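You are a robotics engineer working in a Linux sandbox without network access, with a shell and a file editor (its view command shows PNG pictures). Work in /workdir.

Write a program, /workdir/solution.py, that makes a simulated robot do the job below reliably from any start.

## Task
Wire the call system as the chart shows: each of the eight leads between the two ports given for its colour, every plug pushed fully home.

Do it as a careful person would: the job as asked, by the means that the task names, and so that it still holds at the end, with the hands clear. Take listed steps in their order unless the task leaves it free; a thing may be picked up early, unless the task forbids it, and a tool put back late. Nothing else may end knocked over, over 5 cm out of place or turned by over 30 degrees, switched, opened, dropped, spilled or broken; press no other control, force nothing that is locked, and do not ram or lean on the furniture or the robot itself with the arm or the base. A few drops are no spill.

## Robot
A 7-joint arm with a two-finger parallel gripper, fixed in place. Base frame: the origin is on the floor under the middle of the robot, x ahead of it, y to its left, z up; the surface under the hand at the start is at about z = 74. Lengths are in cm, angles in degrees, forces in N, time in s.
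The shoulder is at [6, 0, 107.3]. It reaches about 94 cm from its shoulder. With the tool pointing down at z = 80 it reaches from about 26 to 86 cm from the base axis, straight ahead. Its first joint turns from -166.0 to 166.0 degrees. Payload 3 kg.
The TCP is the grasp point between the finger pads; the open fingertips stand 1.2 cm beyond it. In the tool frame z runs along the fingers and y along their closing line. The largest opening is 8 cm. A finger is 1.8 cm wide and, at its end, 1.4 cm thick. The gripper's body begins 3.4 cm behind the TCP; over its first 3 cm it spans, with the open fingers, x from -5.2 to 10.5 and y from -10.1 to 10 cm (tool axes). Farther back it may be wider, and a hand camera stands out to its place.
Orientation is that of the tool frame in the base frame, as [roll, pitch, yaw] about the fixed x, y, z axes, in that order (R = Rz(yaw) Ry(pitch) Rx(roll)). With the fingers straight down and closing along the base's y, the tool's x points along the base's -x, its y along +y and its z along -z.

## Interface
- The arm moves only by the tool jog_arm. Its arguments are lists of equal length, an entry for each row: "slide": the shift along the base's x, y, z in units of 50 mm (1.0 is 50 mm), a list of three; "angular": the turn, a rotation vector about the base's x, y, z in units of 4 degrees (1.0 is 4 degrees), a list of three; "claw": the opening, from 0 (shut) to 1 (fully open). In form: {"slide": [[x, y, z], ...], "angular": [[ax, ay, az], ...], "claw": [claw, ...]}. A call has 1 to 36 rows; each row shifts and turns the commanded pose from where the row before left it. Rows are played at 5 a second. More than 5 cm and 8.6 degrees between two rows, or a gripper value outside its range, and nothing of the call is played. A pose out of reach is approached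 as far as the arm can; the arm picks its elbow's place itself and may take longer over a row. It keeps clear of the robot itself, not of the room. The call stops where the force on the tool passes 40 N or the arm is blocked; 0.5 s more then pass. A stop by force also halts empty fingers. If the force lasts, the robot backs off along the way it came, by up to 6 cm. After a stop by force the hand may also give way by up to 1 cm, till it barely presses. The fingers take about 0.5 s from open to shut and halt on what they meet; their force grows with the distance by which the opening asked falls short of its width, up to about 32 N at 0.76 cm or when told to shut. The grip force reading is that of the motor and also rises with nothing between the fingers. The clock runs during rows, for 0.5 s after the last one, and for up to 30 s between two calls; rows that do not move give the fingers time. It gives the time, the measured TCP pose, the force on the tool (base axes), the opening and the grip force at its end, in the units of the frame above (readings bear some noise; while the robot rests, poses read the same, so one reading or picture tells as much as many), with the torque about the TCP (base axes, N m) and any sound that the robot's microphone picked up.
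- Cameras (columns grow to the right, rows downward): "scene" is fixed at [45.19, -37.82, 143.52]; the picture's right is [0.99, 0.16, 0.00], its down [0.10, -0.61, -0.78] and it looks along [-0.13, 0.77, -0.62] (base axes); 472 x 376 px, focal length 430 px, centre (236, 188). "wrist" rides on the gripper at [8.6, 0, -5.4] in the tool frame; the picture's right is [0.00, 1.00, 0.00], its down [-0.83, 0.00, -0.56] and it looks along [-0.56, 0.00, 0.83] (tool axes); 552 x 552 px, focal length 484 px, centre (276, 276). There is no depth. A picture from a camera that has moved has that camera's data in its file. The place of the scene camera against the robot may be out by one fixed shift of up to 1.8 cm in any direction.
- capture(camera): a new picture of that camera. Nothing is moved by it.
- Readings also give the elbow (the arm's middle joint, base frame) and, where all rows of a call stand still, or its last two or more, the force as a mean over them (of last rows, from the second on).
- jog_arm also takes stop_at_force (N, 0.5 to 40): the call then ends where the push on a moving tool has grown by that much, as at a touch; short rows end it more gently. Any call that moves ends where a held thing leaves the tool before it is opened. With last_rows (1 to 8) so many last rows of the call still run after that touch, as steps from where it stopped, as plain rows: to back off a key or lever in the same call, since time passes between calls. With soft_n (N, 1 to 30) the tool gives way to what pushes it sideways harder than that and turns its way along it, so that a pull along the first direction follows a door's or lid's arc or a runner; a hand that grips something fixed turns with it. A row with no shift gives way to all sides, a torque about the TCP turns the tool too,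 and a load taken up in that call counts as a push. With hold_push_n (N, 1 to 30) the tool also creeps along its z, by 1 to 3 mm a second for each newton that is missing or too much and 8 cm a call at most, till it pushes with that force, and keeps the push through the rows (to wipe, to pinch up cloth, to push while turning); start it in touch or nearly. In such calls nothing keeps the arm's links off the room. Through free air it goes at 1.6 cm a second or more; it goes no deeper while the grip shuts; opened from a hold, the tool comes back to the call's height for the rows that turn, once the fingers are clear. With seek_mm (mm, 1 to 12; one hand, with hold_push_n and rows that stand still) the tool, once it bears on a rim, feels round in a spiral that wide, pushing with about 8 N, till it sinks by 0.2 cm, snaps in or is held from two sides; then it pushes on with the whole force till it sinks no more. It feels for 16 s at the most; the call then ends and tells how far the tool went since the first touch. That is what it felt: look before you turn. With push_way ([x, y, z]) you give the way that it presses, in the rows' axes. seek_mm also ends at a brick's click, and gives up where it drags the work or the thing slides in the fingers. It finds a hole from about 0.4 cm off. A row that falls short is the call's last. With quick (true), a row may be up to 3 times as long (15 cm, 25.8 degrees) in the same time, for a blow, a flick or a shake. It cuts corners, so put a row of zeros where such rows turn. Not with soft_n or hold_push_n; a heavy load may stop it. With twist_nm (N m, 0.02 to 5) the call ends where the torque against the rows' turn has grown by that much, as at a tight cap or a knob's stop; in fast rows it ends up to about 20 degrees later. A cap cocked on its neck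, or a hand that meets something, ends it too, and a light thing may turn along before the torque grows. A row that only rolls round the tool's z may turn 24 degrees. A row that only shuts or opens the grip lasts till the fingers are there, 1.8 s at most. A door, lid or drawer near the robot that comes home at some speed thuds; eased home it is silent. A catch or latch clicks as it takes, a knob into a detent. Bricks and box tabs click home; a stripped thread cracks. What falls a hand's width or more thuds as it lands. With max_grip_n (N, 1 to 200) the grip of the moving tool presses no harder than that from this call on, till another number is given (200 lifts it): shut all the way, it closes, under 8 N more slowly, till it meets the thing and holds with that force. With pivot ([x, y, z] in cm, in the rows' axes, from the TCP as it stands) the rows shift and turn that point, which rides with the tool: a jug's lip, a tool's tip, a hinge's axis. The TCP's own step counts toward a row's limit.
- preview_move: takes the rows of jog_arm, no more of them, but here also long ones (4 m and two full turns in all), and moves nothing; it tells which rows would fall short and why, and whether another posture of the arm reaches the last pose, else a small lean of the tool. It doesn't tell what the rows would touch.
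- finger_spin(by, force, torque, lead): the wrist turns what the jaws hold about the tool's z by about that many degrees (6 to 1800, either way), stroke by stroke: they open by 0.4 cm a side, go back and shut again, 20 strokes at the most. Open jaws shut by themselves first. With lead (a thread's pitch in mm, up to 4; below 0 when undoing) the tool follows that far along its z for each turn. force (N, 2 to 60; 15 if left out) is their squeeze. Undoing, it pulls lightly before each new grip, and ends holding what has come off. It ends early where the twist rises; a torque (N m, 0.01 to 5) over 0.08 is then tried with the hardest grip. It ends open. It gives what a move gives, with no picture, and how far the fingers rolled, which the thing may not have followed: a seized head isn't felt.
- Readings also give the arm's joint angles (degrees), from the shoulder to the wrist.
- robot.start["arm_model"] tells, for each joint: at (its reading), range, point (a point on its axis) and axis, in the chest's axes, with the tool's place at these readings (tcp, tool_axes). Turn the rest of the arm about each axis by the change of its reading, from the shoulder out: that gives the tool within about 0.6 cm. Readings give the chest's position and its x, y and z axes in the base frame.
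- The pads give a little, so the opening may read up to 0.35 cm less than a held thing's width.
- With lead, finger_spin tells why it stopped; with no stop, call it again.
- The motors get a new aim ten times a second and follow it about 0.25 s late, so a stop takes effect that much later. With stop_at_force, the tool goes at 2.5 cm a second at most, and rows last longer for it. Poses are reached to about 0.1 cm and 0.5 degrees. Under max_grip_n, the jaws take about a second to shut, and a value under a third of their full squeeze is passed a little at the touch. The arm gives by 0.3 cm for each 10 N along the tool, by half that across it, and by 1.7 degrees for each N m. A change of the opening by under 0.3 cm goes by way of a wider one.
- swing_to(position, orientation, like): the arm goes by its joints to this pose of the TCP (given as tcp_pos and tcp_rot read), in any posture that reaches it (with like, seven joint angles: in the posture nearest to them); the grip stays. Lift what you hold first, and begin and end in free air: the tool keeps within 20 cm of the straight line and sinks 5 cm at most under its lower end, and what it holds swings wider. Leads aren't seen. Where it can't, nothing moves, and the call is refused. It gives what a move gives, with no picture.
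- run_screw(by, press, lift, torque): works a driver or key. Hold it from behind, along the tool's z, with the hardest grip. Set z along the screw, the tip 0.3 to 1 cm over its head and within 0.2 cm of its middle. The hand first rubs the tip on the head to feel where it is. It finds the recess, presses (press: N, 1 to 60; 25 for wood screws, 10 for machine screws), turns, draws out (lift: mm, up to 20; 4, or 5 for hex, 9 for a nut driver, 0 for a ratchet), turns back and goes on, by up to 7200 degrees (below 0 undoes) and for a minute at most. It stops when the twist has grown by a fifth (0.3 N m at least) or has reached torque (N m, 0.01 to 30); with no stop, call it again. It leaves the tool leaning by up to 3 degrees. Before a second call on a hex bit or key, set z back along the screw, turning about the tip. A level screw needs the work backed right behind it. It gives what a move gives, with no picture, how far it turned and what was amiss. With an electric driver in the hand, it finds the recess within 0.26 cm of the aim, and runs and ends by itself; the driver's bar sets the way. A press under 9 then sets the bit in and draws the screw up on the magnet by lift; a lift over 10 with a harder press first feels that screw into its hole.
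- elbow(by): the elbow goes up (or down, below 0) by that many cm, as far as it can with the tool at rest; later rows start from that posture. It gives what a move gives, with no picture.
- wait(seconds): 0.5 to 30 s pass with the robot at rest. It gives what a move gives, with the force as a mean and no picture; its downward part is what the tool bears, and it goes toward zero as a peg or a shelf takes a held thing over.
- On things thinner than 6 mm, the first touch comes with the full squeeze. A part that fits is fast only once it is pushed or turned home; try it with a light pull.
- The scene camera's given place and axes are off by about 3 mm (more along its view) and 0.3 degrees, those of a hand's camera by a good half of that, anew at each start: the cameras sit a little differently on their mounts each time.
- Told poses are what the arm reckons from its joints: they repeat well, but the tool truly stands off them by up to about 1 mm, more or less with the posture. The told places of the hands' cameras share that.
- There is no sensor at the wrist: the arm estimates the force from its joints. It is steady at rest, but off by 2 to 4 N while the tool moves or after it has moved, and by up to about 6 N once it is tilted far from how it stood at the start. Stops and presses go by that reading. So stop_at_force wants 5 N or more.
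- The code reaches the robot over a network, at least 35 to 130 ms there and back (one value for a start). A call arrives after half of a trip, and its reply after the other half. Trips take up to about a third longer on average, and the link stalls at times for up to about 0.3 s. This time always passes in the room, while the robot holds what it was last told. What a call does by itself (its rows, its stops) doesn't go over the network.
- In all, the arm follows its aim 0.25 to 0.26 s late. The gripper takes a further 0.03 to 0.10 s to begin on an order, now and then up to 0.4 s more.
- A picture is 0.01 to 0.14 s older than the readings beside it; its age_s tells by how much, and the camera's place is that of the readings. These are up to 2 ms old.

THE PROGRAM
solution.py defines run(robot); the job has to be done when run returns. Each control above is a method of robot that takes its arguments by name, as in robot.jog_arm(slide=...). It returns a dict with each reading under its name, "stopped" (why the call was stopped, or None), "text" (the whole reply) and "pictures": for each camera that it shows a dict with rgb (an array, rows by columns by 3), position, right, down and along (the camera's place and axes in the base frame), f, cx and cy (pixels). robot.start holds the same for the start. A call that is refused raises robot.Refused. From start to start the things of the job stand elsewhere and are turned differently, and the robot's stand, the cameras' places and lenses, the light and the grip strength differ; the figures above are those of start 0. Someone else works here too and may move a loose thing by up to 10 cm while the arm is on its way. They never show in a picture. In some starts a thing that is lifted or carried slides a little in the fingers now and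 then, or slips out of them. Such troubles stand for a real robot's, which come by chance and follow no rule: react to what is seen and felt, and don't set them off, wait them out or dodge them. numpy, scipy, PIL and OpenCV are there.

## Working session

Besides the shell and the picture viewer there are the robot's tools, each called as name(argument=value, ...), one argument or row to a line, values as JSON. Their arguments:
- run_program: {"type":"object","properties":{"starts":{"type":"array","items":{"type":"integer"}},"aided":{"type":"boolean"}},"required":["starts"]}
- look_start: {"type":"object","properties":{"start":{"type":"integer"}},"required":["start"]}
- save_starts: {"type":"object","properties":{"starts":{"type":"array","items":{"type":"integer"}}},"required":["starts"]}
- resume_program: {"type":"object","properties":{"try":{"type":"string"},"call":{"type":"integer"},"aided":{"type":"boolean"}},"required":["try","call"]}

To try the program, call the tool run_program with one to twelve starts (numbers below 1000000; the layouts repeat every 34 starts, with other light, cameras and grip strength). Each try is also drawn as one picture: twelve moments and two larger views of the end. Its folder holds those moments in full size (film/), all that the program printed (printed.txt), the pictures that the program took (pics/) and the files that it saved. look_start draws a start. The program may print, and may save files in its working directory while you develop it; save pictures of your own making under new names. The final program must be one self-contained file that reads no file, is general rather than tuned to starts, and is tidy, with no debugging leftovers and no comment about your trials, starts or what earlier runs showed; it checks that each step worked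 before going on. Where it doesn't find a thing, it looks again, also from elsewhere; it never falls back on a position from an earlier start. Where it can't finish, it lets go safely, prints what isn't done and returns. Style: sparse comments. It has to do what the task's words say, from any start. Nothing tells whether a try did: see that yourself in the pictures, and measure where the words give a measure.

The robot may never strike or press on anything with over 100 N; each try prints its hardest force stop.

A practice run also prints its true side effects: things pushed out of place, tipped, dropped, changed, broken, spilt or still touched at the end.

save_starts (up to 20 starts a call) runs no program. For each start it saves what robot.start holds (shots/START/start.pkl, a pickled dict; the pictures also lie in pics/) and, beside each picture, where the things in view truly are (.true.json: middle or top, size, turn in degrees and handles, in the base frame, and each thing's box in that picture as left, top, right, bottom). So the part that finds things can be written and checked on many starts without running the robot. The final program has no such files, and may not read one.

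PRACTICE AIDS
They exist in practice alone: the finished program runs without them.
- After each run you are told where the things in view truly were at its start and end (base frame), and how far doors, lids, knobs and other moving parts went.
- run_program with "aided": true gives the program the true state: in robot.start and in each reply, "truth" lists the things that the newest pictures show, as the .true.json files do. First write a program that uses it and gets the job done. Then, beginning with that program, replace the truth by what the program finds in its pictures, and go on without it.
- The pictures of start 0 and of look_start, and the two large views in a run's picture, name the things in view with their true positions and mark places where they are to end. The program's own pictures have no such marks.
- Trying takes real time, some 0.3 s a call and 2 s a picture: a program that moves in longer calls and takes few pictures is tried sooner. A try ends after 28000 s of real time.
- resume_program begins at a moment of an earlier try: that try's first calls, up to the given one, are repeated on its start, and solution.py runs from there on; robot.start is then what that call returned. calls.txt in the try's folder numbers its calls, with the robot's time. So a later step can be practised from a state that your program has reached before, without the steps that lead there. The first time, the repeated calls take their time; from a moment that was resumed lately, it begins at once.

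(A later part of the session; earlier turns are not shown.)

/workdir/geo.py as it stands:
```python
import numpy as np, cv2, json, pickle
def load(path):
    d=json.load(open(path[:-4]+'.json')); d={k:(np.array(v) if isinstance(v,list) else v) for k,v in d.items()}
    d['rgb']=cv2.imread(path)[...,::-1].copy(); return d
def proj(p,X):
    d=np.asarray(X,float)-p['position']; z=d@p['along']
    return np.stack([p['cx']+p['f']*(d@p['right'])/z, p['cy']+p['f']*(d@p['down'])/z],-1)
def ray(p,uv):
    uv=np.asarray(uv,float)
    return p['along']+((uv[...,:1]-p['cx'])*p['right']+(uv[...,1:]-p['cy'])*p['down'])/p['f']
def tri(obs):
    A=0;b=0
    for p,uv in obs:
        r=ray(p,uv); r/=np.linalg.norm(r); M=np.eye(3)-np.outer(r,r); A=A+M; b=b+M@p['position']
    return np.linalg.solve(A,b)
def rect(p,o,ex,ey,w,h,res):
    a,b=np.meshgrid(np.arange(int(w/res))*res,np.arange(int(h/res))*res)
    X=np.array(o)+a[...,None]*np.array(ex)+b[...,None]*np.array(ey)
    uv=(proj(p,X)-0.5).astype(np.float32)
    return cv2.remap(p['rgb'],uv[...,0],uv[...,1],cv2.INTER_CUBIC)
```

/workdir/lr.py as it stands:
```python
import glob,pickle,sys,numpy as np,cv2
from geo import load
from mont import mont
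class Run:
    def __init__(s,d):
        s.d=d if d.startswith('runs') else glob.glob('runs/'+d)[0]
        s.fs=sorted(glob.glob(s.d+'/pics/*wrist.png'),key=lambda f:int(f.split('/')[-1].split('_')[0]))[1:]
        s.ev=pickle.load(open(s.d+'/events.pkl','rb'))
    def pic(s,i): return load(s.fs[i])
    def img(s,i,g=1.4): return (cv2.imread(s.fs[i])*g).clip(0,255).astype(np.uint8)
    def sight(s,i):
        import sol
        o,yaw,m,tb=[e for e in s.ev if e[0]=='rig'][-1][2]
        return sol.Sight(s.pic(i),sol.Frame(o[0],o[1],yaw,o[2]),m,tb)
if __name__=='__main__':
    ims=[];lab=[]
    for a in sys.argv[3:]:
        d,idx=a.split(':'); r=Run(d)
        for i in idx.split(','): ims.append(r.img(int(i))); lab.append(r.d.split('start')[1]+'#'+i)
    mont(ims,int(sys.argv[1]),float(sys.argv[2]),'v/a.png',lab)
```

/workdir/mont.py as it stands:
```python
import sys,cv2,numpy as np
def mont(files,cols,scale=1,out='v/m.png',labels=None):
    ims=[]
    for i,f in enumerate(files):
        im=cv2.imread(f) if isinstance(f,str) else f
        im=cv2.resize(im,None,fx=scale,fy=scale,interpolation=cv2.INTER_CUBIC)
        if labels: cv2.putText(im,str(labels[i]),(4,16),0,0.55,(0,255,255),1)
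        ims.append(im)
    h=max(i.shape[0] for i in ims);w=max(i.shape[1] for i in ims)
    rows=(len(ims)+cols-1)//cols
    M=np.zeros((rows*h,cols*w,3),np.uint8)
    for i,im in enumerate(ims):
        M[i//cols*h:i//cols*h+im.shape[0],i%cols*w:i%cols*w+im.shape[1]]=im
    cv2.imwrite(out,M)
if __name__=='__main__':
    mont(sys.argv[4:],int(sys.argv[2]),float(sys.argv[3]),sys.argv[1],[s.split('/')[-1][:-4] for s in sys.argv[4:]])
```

```bash
cd /workdir && python3 sl.py 018_start12 018_start14 | cut -c1-130 | head -170
```

```text
== runs/018_start12/log.txt ['1340', '#190']
    40 #13 order (yellow orange red blue pink purple green white)
  ok: yellow yellow orange orange red red blue*
    397 #49 find blue 1
    403 #52 inspect blue [-1.9 -17.3 0.5 50.6 0.7 -5.0] 0.8 
    403 #52 grip none
    410 #55 pinch 0.35 [-9.98 -19.10 1.26] [-29.40 -0.00] gap 1.50 head/behind (-29.40 9.60) entry
    418 #55   !move [-9.9 -19.1 1.3] None (-0.7 -0.2 -0.7) the force on the tool passed its limit at 40 N (the readings are from a
    420 #55 take 0.26 [0.01 -0.01 0.07] (-0.40 -0.30 -0.20)
    421 #55 spot [-10.0 -18.0 1.5] 2.6
    426 #55   !move [-17.0 -18.0 2.2] None (2.8 0.2 -1.2) FORCE
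    441 #57 find blue 1
    447 #60 inspect blue [-2.3 -17.4 0.5 41.9 1.4 -3.8] 0.8 
    447 #60 grip none
    453 #63 pinch 0.33 [-10.37 -19.34 1.26] [-16.06 -0.00] gap 1.57 head/behind (-16.06 9.10) entry
    463 #63 take 0.26 [-0.01 -0.07 0.03] (0.20 -0.60 3.00)
    464 #63 spot [-12.0 -16.0 1.5] 2.3
    469 #63   !move [-16.9 -16.9 2.1] None (3.6 0.2 -0.6) FORCE
    484 #65 find blue 1
    490 #68 inspect blue [-2.3 -16.8 0.5 41.2 2.3 -4.8] 0.8 
    490 #68 grip none
    496 #71 pinch 0.30 [-9.97 -18.85 1.26] [-14.71 -0.00] gap 1.50 head/behind (-14.71 8.60) entry
    505 #71 take 0.26 [-0.04 -0.03 0.05] (-0.10 -0.20 -0.70)
    507 #71 spot [-9.0 -13.0 1.5] 2.5
    512 #71   !move [-16.1 -12.8 2.2] None (3.1 3.1 -1.0) FORCE
    530 #74 find blue 2
    538 #77 inspect blue [-1.6 -11.8 0.5 60.7 0.4 -4.6] 0.8 
    538 #77 grip none
    544 #80 pinch 0.20 [-6.20 -16.14 1.26] [8.74 0.00] gap 1.64 head/behind (8.74 6.60) entry
    553 #80 take 0.29 [0.05 0.01 0.02] (-0.40 0.80 2.60)
    554 #80 spot [-8.0 -13.0 1.5] 1.4
  ok: pink pink purple purple green
    812 #107 find green 1
    818 #110 inspect green [-9.8 10.6 0.5 32.9 -1.3 -2.7] 0.7 
    818 #110 grip 0.03 al -0.46 sk 0 ln 6
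    828 #110 take 1.09 [0.01 0.03 0.02] (-0.60 -0.10 -0.70)
    848 #111 insert False [0.37 0.00 0.12] sank
    849 #111   push False [0.2 0.0 0.1] (-5.7 -10.2 2.8)
    851 #111   push True [0.0 -0.0 0.0] (-11.0 -14.8 4.7)
    851 #111 SEATED sound LINE 13
  ok: white* white
    986 #122 find blue 1
    992 #125 inspect blue [-1.7 -12.3 0.5 55.0 2.3 -6.6] 0.8 
    992 #125 grip none
    998 #128 pinch 0.18 [-6.15 -16.15 1.26] [7.06 0.00] gap 1.64 head/behind (7.06 6.10) entry
    1007 #128 take 0.29 [0.03 -0.09 0.04] (0.80 -0.70 1.10)
    1008 #128 spot [-8.0 -13.0 1.5] 1.1
    1029 #130 find blue 1
    1035 #133 inspect blue [-1.7 -12.5 0.5 51.8 0.1 -5.8] 0.8 
    1035 #133 grip none
    1041 #136 pinch 0.18 [-6.25 -16.18 1.26] [7.87 0.00] gap 1.64 head/behind (7.87 6.10) entry
    1051 #136 take 0.26 [0.01 -0.15 0.02] (0.20 0.20 2.50)
    1052 #136 spot [-8.0 -13.0 1.5] 1.1
    1072 #138 find blue 1
    1078 #141 inspect blue [-1.7 -12.7 0.5 52.8 2.3 -8.8] 0.8 
    1078 #141 grip none
    1084 #144 pinch 0.23 [-7.38 -16.44 1.26] [0.87 0.00] gap 1.64 head/behind (0.87 7.10) entry
    1092 #144   !move [-7.3 -16.4 1.3] None (0.9 0.3 -1.4) the force on the tool passed its limit at 40 N (the readings are from a
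    1093 #144 take 0.29 [0.02 0.02 0.04] (0.90 -0.10 -1.10)
    1094 #144 spot [-8.0 -14.0 1.5] 1.5
    1115 #146 find blue 1
    1121 #149 inspect blue [-1.7 -13.4 0.5 51.9 2.3 -8.2] 0.8 
    1121 #149 grip none
    1127 #152 pinch 0.24 [-7.40 -17.06 1.26] [-2.03 -0.00] gap 1.71 head/behind (-2.03 7.10) entry
    1137 #152 take 0.29 [0.10 0.03 0.02] (1.20 -0.40 0.40)
    1138 #152 spot [-8.0 -14.0 1.5] 1.4
    1158 #154 find blue 1
    1164 #157 inspect blue [-1.8 -13.6 0.5 49.9 2.7 -8.1] 0.8 
    1164 #157 grip none
    1170 #160 pinch 0.21 [-7.14 -16.95 1.26] [-0.09 -0.00] gap 1.57 head/behind (-0.09 6.60) entry
    1179 #160 take 0.29 [0.04 0.02 0.04] (1.10 0.10 -1.10)
    1180 #160 spot [-8.0 -13.0 1.5] 1.1
    1201 #162 find blue 1
    1207 #165 inspect blue [-2.9 -12.2 0.5 54.7 -1.2 -6.5] 0.8 
    1207 #165 grip none
    1213 #168 pinch 0.16 [-6.86 -16.06 1.26] [12.76 0.00] gap 1.71 head/behind (12.76 5.60) entry
    1222 #168 take 0.29 [0.02 0.04 0.03] (-1.70 0.60 2.60)
    1223 #168 spot [-8.0 -13.0 1.5] 0.9
    1243 #170 find blue 1
    1249 #173 inspect blue [-1.9 -13.2 0.6 49.0 2.8 -6.3] 0.8 
    1249 #173 grip none
    1255 #176 pinch 0.20 [-7.23 -16.51 1.26] [-0.93 -0.00] gap 1.57 head/behind (-0.93 6.60) entry
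    1264 #176 take 0.26 [0.00 -0.02 0.06] (1.00 -0.40 -0.30)
    1265 #176 spot [-8.0 -13.0 1.5] 1.1
    1286 #178 find blue 1
    1292 #181 inspect blue [-1.6 -11.9 0.6 56.2 1.8 -5.8] 0.8 
    1292 #181 grip none
    1298 #184 pinch 0.20 [-6.46 -15.92 1.26] [6.28 0.00] gap 1.57 head/behind (6.28 6.60) entry
    1307 #184 take 0.29 [0.02 -0.09 0.04] (0.60 -0.20 0.10)
    1308 #184 spot [-8.0 -13.0 1.5] 1.2
== runs/018_start14/log.txt ['1463', '#270']
    38 #13 order (yellow orange red blue pink green purple white)
  ok: yellow yellow orange* orange red red blue
    390 #54 find blue 1
    396 #57 inspect blue [-7.4 -8.6 0.6 25.5 -2.6 -1.1] 0.7 
    396 #57 grip 1.54 al -0.05 sk 0 ln 6 [0.00 2.80]
    402 #60 pinch 0.28 [-11.59 -10.64 1.26] [29.56 0.00] gap 1.57 head/behind (29.56 4.60) entry [-1.21 0.70]
    411 #60   !move [-11.5 -10.6 1.3] None (1.1 0.7 -1.2) the force on the tool passed its limit at 40 N (the readings are from af
    412 #60 take 0.28 [0.01 -0.02 0.06] (1.50 0.00 -0.30)
    413 #60 spot [-12.0 -5.0 1.5] 0.4
  ok: blue pink pink green green purple purple*
    768 #102 find white 6
    773 #103   !reach [-10.8 -59.8 9.6]
    775 #103   !reach [-10.9 -59.7 19.9]
    775 #103 SWING (11.0 9.6 3.0 115.7 -0.9 54.6 -30.5)
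    781 #103   !reach [-11.7 -60.7 11.1]
    782 #104   !reach [-11.7 -60.6 11.1]
    783 #104   !reach [-11.8 -60.4 19.9]
    783 #104 SWING (12.4 9.7 1.4 115.6 -0.4 54.6 -31.3)
    789 #104   !reach [-8.2 -54.1 13.6]
    789 #105 not seen close
    794 #108 not seen close
    797 #109 find white 1
    801 #110   !reach [-4.4 -59.0 11.9]
    803 #110 SWING (11.3 9.6 2.6 115.7 -0.8 54.5 -30.5)
    809 #110   !reach [-8.9 -57.7 13.7]
    810 #111   !reach [-8.9 -57.7 13.7]
    811 #111   !reach [-9.0 -57.5 18.6]
    811 #111 SWING (13.5 9.7 0.2 115.4 0.0 54.8 -31.2)
    817 #111   !reach [-6.4 -52.2 15.7]
    817 #112 not seen close
    820 #113   !reach [-5.4 -57.3 10.7]
    821 #113 SWING (11.5 9.7 2.3 115.6 -0.5 54.5 -30.8)
    827 #113   !reach [-8.8 -57.5 13.0]
    828 #114   !reach [-8.8 -57.5 13.0]
    829 #114   !reach [-8.9 -57.4 19.2]
    829 #114 SWING (12.4 9.7 1.4 115.5 -0.1 54.7 -31.4)
    834 #114   !reach [-6.2 -51.8 15.0]
    834 #115 not seen close
    838 #116 find white 1
    842 #117   !reach [-4.7 -58.7 11.5]
    843 #117 SWING (12.0 9.7 1.7 115.6 -0.2 54.6 -31.3)
    849 #117   !reach [-8.9 -57.9 13.5]
    850 #118   !reach [-8.9 -57.9 13.6]
    851 #118   !reach [-9.0 -57.7 18.5]
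    851 #118 SWING (13.2 9.8 0.6 115.4 -0.4 54.9 -31.1)
    857 #118   !reach [-6.4 -52.2 15.6]
    857 #119 not seen close
    860 #120   !reach [-5.4 -57.2 10.8]
    861 #120 SWING (10.3 9.6 3.6 115.7 -0.9 54.4 -30.4)
    867 #120   !reach [-8.8 -57.6 13.0]
    868 #121   !reach [-8.7 -57.5 13.0]
    869 #121   !reach [-8.9 -57.4 18.3]
    869 #121 SWING (13.4 9.8 0.4 115.4 -0.4 54.9 -31.2)
    875 #121   !reach [-6.1 -51.7 15.0]
    875 #122 not seen close
    878 #123 find white 1
    882 #124   !reach [-5.1 -58.9 11.5]
    884 #124 SWING (10.9 9.6 3.0 115.7 -0.5 54.4 -30.8)
    889 #124   !reach [-9.2 -58.0 13.5]
    890 #125   !reach [-9.2 -58.0 13.5]
    891 #125   !reach [-9.3 -57.9 18.5]
    891 #125 SWING (12.9 9.7 0.8 115.5 -0.3 54.9 -31.2)
    897 #125   !reach [-6.5 -52.3 15.5]
    897 #126 not seen close
    900 #127   !reach [-5.7 -57.4 10.8]
    901 #127   !reach [-5.8 -57.3 19.8]
    901 #127 SWING (11.1 9.8 2.7 115.5 -0.5 54.7 -30.9)
    907 #127   !reach [-8.8 -57.6 12.8]
    908 #128   !reach [-8.8 -57.6 12.9]
    909 #128   !reach [-8.8 -57.5 18.3]
    909 #128 SWING (14.0 9.7 -0.2 115.5 -0.2 54.7 -31.4)
    915 #128   !reach [-6.2 -51.9 15.0]
    915 #129 not seen close
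    918 #130 find white 1
    922 #131   !reach [-4.9 -58.8 11.5]
    923 #131 SWING (11.5 9.7 2.4 115.5 -0.6 54.7 -31.0)
    929 #131   !reach [-9.1 -58.0 13.4]
    930 #132   !reach [-9.0 -57.9 13.4]
    931 #132   !reach [-9.2 -57.8 18.4]
```

```bash
cd /workdir && grep -E "order|find white|seat |UNSEAT|inspect pink" runs/018_start14/log.txt | cut -c1-150 | awk 'NR<5 || /seat|UNSEAT|inspect/' | tail -24; python3 lr.py 5 0.66 018_start14:0,1,97,98,102 018_start12:49,55,56,57,64,74,81,122,129,178
```

```text
1252 #188 seat computer POWER [0.11 -0.04 0.00] 0.64
1252 #188 seat computer NET [0.15 -0.03 -0.00] 0.69
1252 #188 seat computer SOUND [0.02 0.05 -0.00] 0.65
1252 #188 seat computer VIDEO [0.12 0.06 0.00] 0.76
1254 #189 seat hub NET 2 [0.03 -0.01 0.00] 0.71
1254 #189 seat hub POWER [0.00 -0.01 -0.00] 0.66
1254 #189 seat hub NET 1 [0.11 0.01 -0.00] 0.73
1256 #190 seat power NET [0.07 -0.01 -0.00] 0.72
1256 #190 seat power OUT 2 [-0.24 0.02 0.00] 0.63
1256 #190 seat power OUT 1 [0.04 0.04 -0.00] 0.67
1271 #193 UNSEATED sender SOUND
1453 #266 seat sender VIDEO [0.00 -0.04 0.00] 0.59
1456 #267 seat sound SCREEN [-0.19 0.02 -0.00] 0.63
1456 #267 seat sound LINE [0.02 0.01 -0.00] 0.65
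1458 #268 seat computer POWER [0.11 -0.03 -0.00] 0.66
1458 #268 seat computer NET [0.14 -0.03 -0.00] 0.72
1458 #268 seat computer SOUND [0.01 0.05 -0.00] 0.66
1458 #268 seat computer VIDEO [0.11 0.05 0.00] 0.77
1461 #269 seat hub NET 2 [0.05 -0.03 0.00] 0.70
1461 #269 seat hub POWER [0.02 -0.03 -0.00] 0.66
1461 #269 seat hub NET 1 [0.13 0.00 -0.00] 0.73
1463 #270 seat power NET [0.08 -0.01 -0.00] 0.71
1463 #270 seat power OUT 2 [-0.21 0.03 -0.00] 0.64
1463 #270 seat power OUT 1 [0.05 0.05 -0.00] 0.67
```

View /workdir/v/a.png

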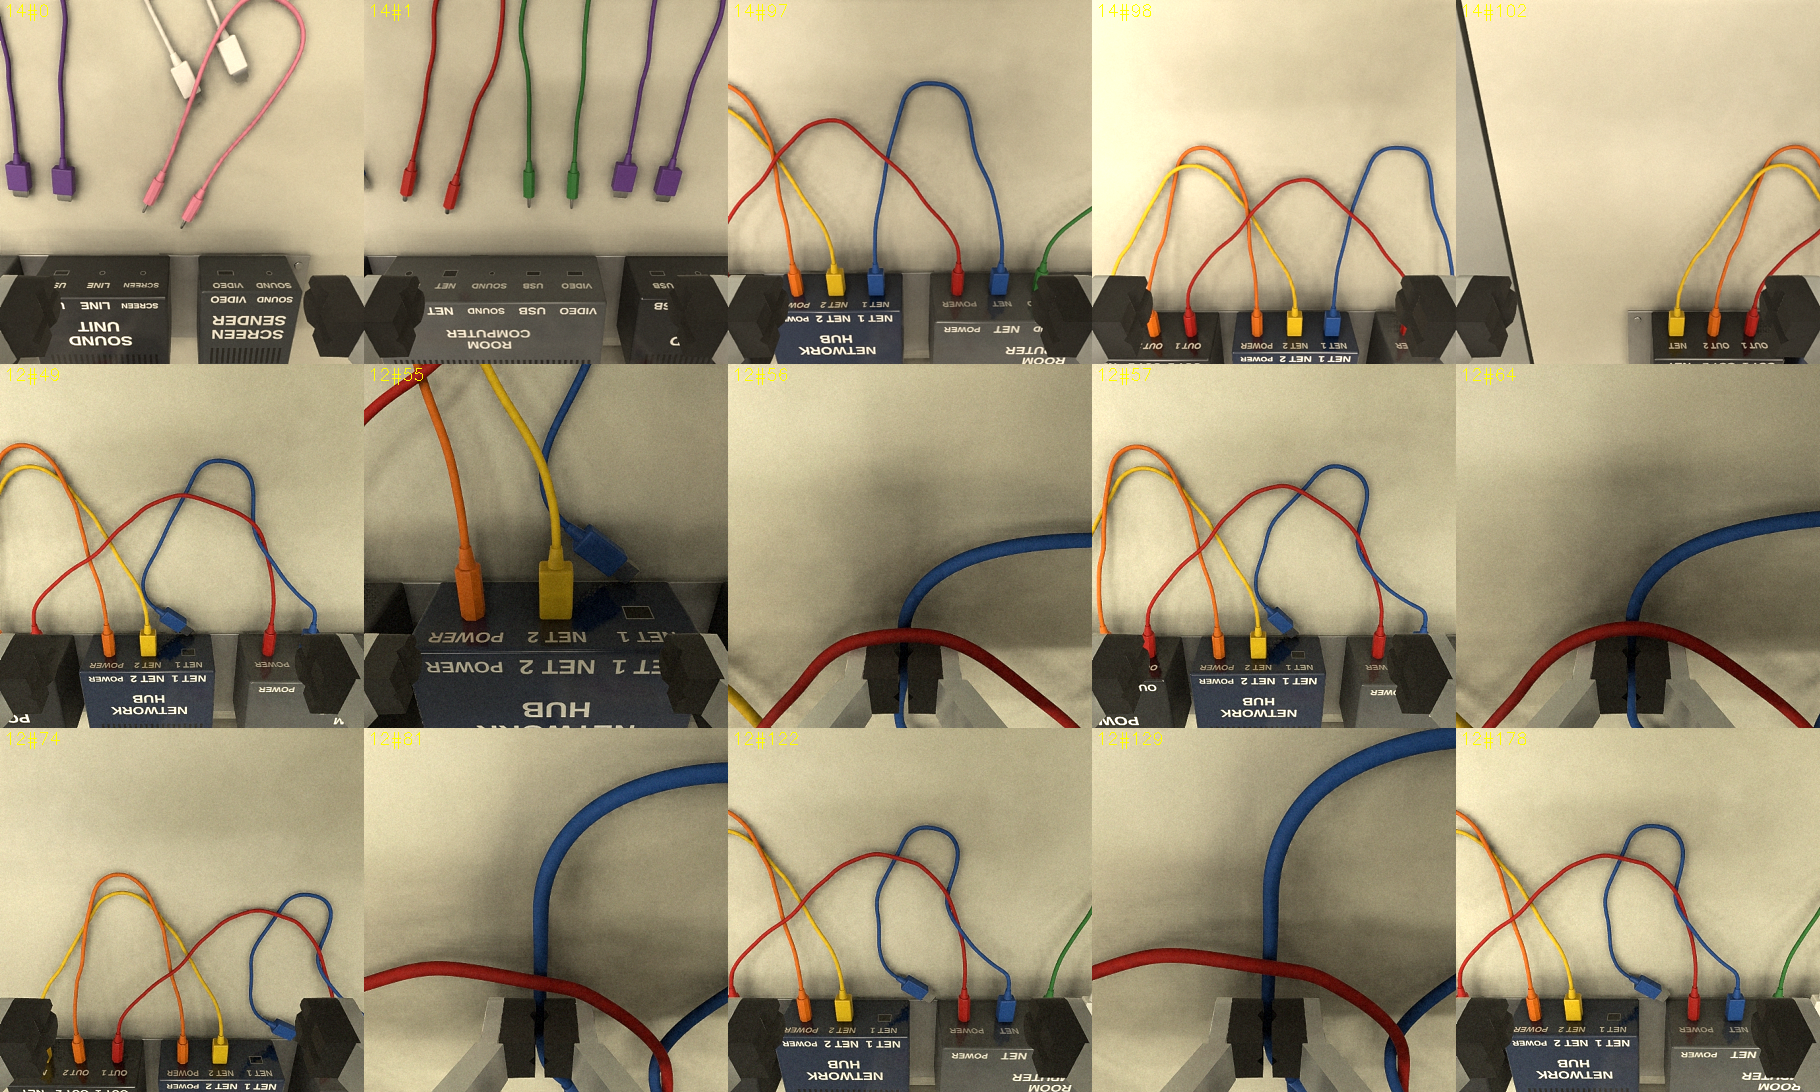

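```bash
cd /workdir && python3 sl.py 018_start27 | cut -c1-120 | grep -v -E " find | spot " | awk 'NR<95'
```

```text
== runs/018_start27/log.txt ['1905', '#343']
    38 #13 order (blue yellow orange red pink green purple white)
  ok: blue*
    108 #25 inspect blue [-4.8 -13.4 0.5 -8.3 0.4 -6.8] 0.7 
    108 #25 grip 3.87 al -1.63 sk -12 ln 20 [0.70 1.21]
    115 #28 pinch 0.06 [-8.36 -12.91 1.26] [-6.37 -0.00] gap 1.57 head/behind (-6.37 3.60) entry
    124 #28   !move [-8.3 -12.9 1.2] None (-1.6 -1.6 2.8) the force on the tool passed its limit at 40 N (the readings a
    124 #28 take 0.26 [0.05 -0.05 0.02] (-1.60 -1.60 2.80)
  ok: blue yellow yellow orange*
    339 #53 inspect orange [-2.1 -25.2 0.7 8.2 -4.1 -3.0] 0.7 
    339 #53 grip none
    345 #56 pinch 0.29 [-7.06 -25.99 1.99] [6.28 0.00] gap 1.60 head/behind (6.28 5.10) entry [0.35 -0.61]
    354 #56 take 0.00 [0.09 -0.03 -0.06] (-0.80 0.50 0.00)
    373 #61 inspect orange [-2.7 -25.6 0.7 -0.1 -1.8 -0.0] 0.5 
    373 #61 grip none
    379 #64 pinch 0.50 [-8.29 -25.57 2.00] [-2.17 -0.00] gap 1.57 head/behind (-2.17 5.60) entry [0.00 -0.70]
    388 #64 take 0.00 [0.11 0.02 -0.10] (1.00 1.00 0.40)
    407 #69 inspect orange [-2.7 -25.6 0.6 -3.9 -2.6 1.0] 0.5 
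    407 #69 grip none
    413 #72 pinch 0.71 [-6.76 -25.36 1.65] [16.06 0.00] gap 2.16 head/behind (-3.94 4.10) entry [0.00 -0.70]
    422 #72 take 0.00 [0.06 0.03 0.09] (-0.40 1.30 0.00)
    441 #77 inspect orange [-2.4 -25.6 0.5 -6.9 -5.5 9.3] 0.4 
    441 #77 grip none
    448 #80 pinch 0.89 [-8.33 -24.78 2.00] [-10.99 -0.00] gap 1.57 head/behind (-10.99 6.10) entry [-1.05 -1.82]
    458 #80 take 0.00 [0.06 0.02 -0.03] (0.50 0.70 -0.20)
    476 #85 inspect red [-12.9 -6.3 0.6 7.5 2.0 3.5] 0.8 
    476 #85 grip 0.97 al -1.22 sk 22 ln 20 [0.35 -0.61]
    483 #88 inspect red [-12.2 -4.4 0.5 -2.6 1.2 -1.4] 0.7 
    483 #88 grip 2.65 al -1.58 sk -32 ln 20 [-0.70 1.21]
    495 #88   !move [-14.1 -6.8 2.4] None (0.7 1.0 -1.3) the force on the tool passed its limit at 40 N (the readings ar
    495 #88 take 0.00 [-0.05 -0.18 0.44] (0.70 1.00 -1.30)
    515 #93 inspect red [-12.7 -6.0 0.5 12.4 1.7 1.3] 0.8 
    515 #93 grip 1.51 al -1.22 sk 22 ln 20 [0.00 -0.70]
    522 #96 inspect red [-12.2 -4.4 0.5 -3.1 1.8 -2.3] 0.7 
    522 #96 grip 3.70 al -1.58 sk -32 ln 20 [0.00 2.10]
    529 #99 pinch 0.24 [-17.18 -7.02 1.26] [10.42 0.00] gap 1.57 head/behind (10.42 4.60) entry [0.00 -0.70]
    538 #99 take 0.24 [0.04 0.11 0.03] (1.50 -0.90 0.90)
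    542 #99   !move [-18.8 -3.2 2.2] None (2.0 3.6 0.2) FORCE
  ok: red* red pink pink green green purple*
    907 #144 inspect purple [-2.9 12.3 0.5 -75.6 0.1 0.1] 0.8 
    907 #144 grip none
    913 #147 pinch 6.95 [-6.35 21.81 1.60] [-8.65 18.00] gap 3.13 head/behind (-63.65 10.10) entry [-0.00 -2.80]
    919 #150 pinch 0.70 [-10.73 26.22 1.26] [-17.65 -0.00] gap 1.57 head/behind (-17.65 16.60) entry
    928 #150 take 0.24 [0.01 -0.02 0.03] (1.30 0.60 -0.20)
    953 #155 inspect purple [-2.3 13.1 0.5 -67.4 0.0 0.3] 0.8 
    953 #155 grip none
    958 #158 pinch 1.62 [-6.77 22.20 1.60] [-4.45 18.00] gap 3.14 head/behind (-59.45 10.10) entry [-0.00 -2.80]
    964 #161 pinch 0.67 [-10.44 26.10 1.26] [-21.43 -0.00] gap 1.71 head/behind (-21.43 15.60) entry
    974 #161 take 0.24 [0.01 0.06 0.04] (-0.40 2.10 3.10)
    998 #166 inspect purple [-1.7 14.5 0.5 -61.8 0.3 -0.6] 0.8 
    998 #166 grip none
    1004 #169 pinch 1.34 [-7.03 23.09 1.60] [-33.87 18.00] gap 2.18 head/behind (-53.87 10.10) entry [-3.64 2.10]
    1010 #172 pinch 0.63 [-10.55 26.53 1.26] [-21.87 -0.00] gap 1.78 head/behind (-21.87 15.10) entry
    1020 #172 take 0.24 [0.02 -0.00 0.04] (-0.20 3.10 0.30)
    1044 #177 inspect purple [-1.3 15.8 0.6 -60.0 1.5 1.4] 0.8 
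    1044 #177 grip none
    1050 #180 pinch 1.52 [-6.49 23.27 1.60] [-26.06 18.00] gap 1.85 head/behind (-46.06 9.10) entry [-3.64 2.10]
    1056 #183 pinch 0.56 [-9.76 26.38 1.26] [-34.06 -0.00] gap 1.57 head/behind (-34.06 13.60) entry
    1065 #183   !move [-9.8 26.3 1.2] None (0.3 1.3 1.8) the force on the tool passed its limit at 40 N (the readings ar
    1066 #183 take 0.24 [-0.06 -0.08 0.03] (1.10 1.00 0.90)
    1072 #183   !move [-14.6 21.3 2.2] None (-0.4 4.7 -0.2) FORCE
  ok: white white
    1209 #198 inspect orange [-2.2 -25.5 0.5 -7.1 -2.4 -3.0] 0.5 
    1209 #198 grip none
    1215 #201 pinch 1.31 [-6.56 -24.99 2.00] [12.84 18.00] gap 2.17 head/behind (-7.16 4.60) entry [0.00 -1.40]
    1221 #204 pinch 0.65 [-16.78 -22.64 1.26] [-7.16 -0.00] gap 1.64 head/behind (-7.16 15.10) entry
    1230 #204 take 0.22 [0.06 -0.04 0.03] (0.60 0.80 2.00)
    1255 #209 inspect orange [-2.9 -25.8 0.7 -9.9 -4.6 -1.0] 0.8 
    1255 #209 grip none
    1261 #212 pinch 1.44 [-7.41 -25.11 1.87] [-11.90 -0.00] gap 1.57 head/behind (-11.90 4.60) entry [0.00 -0.70]
    1267 #215 pinch 1.47 [-17.50 -26.81 1.66] [38.10 18.00] gap 2.31 head/behind (18.10 15.60) entry
    1277 #215 take 0.00 [-0.00 -0.09 -0.03] (0.60 1.30 0.20)
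    1295 #220 inspect orange [-2.8 -25.9 0.5 -13.4 0.1 -0.4] 0.8 
    1295 #220 grip none
    1301 #223 pinch 1.52 [-8.26 -24.64 1.52] [-13.41 -0.00] gap 1.50 head/behind (-13.41 5.60) entry [0.70 -1.21]
    1308 #226 pinch 0.62 [-17.36 -22.33 1.26] [-1.41 -0.00] gap 1.64 head/behind (-1.41 15.10) entry
    1317 #226 take 0.24 [-0.03 -0.03 0.05] (0.20 2.30 -0.70)
    1348 #233 inspect orange [-3.6 -25.9 0.6 -13.5 -2.2 -0.7] 0.8 
    1348 #233 grip none
    1353 #236 pinch 1.73 [-7.08 -25.14 1.38] [6.47 0.00] gap 2.16 head/behind (-13.53 3.60) entry [-0.35 -0.61]
    1359 #239 pinch 0.59 [-17.01 -22.32 1.26] [-7.57 -0.00] gap 1.57 head/behind (-7.57 14.10) entry
    1368 #239 take 0.24 [-0.01 -0.04 0.01] (-1.90 0.20 2.50)
    1401 #246 inspect purple [-1.4 15.7 0.5 -45.2 -0.6 0.3] 0.8 
    1401 #246 grip none
    1407 #249 pinch 0.99 [-8.46 22.98 1.26] [-27.25 -0.00] gap 2.25 head/behind (-47.25 10.10) entry [-3.64 2.10]
    1419 #249 take 0.24 [-0.07 0.06 0.03] (-0.70 2.40 1.90)
    1425 #249   !move [-15.4 23.4 2.2] None (-0.3 3.7 -0.2) FORCE
    1446 #254 inspect purple [-2.6 23.2 0.6 -16.2 4.1 -2.4] 0.8 
    1446 #254 grip none
    1454 #257 pinch 0.31 [-10.98 25.13 1.26] [-4.26 -0.00] gap 1.64 head/behind (-4.26 8.60) entry
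    1462 #257 take 0.24 [-0.07 -0.01 0.03] (-0.50 1.30 1.00)
    1469 #257   !move [-16.6 28.9 2.2] None (1.5 3.3 -0.7) FORCE
    1490 #262 inspect purple [-2.3 28.8 0.6 -6.2 2.8 -3.6] 0.8 
    1490 #262 grip none
```

```bash
cd /workdir && python3 vg.py 6 0.55 018_start27:56,64,88,150 && cp v/a.png v/b.png && python3 lr.py 6 0.55 018_start27:40,45,50,57,141,151,152,195,205,206,243,259 && python3 -c "
import cv2,numpy as np
a,b=cv2.imread('v/b.png'),cv2.imread('v/a.png'); cv2.imwrite('v/a.png',np.vstack([a,b]))"
```

```text
(no output)
```

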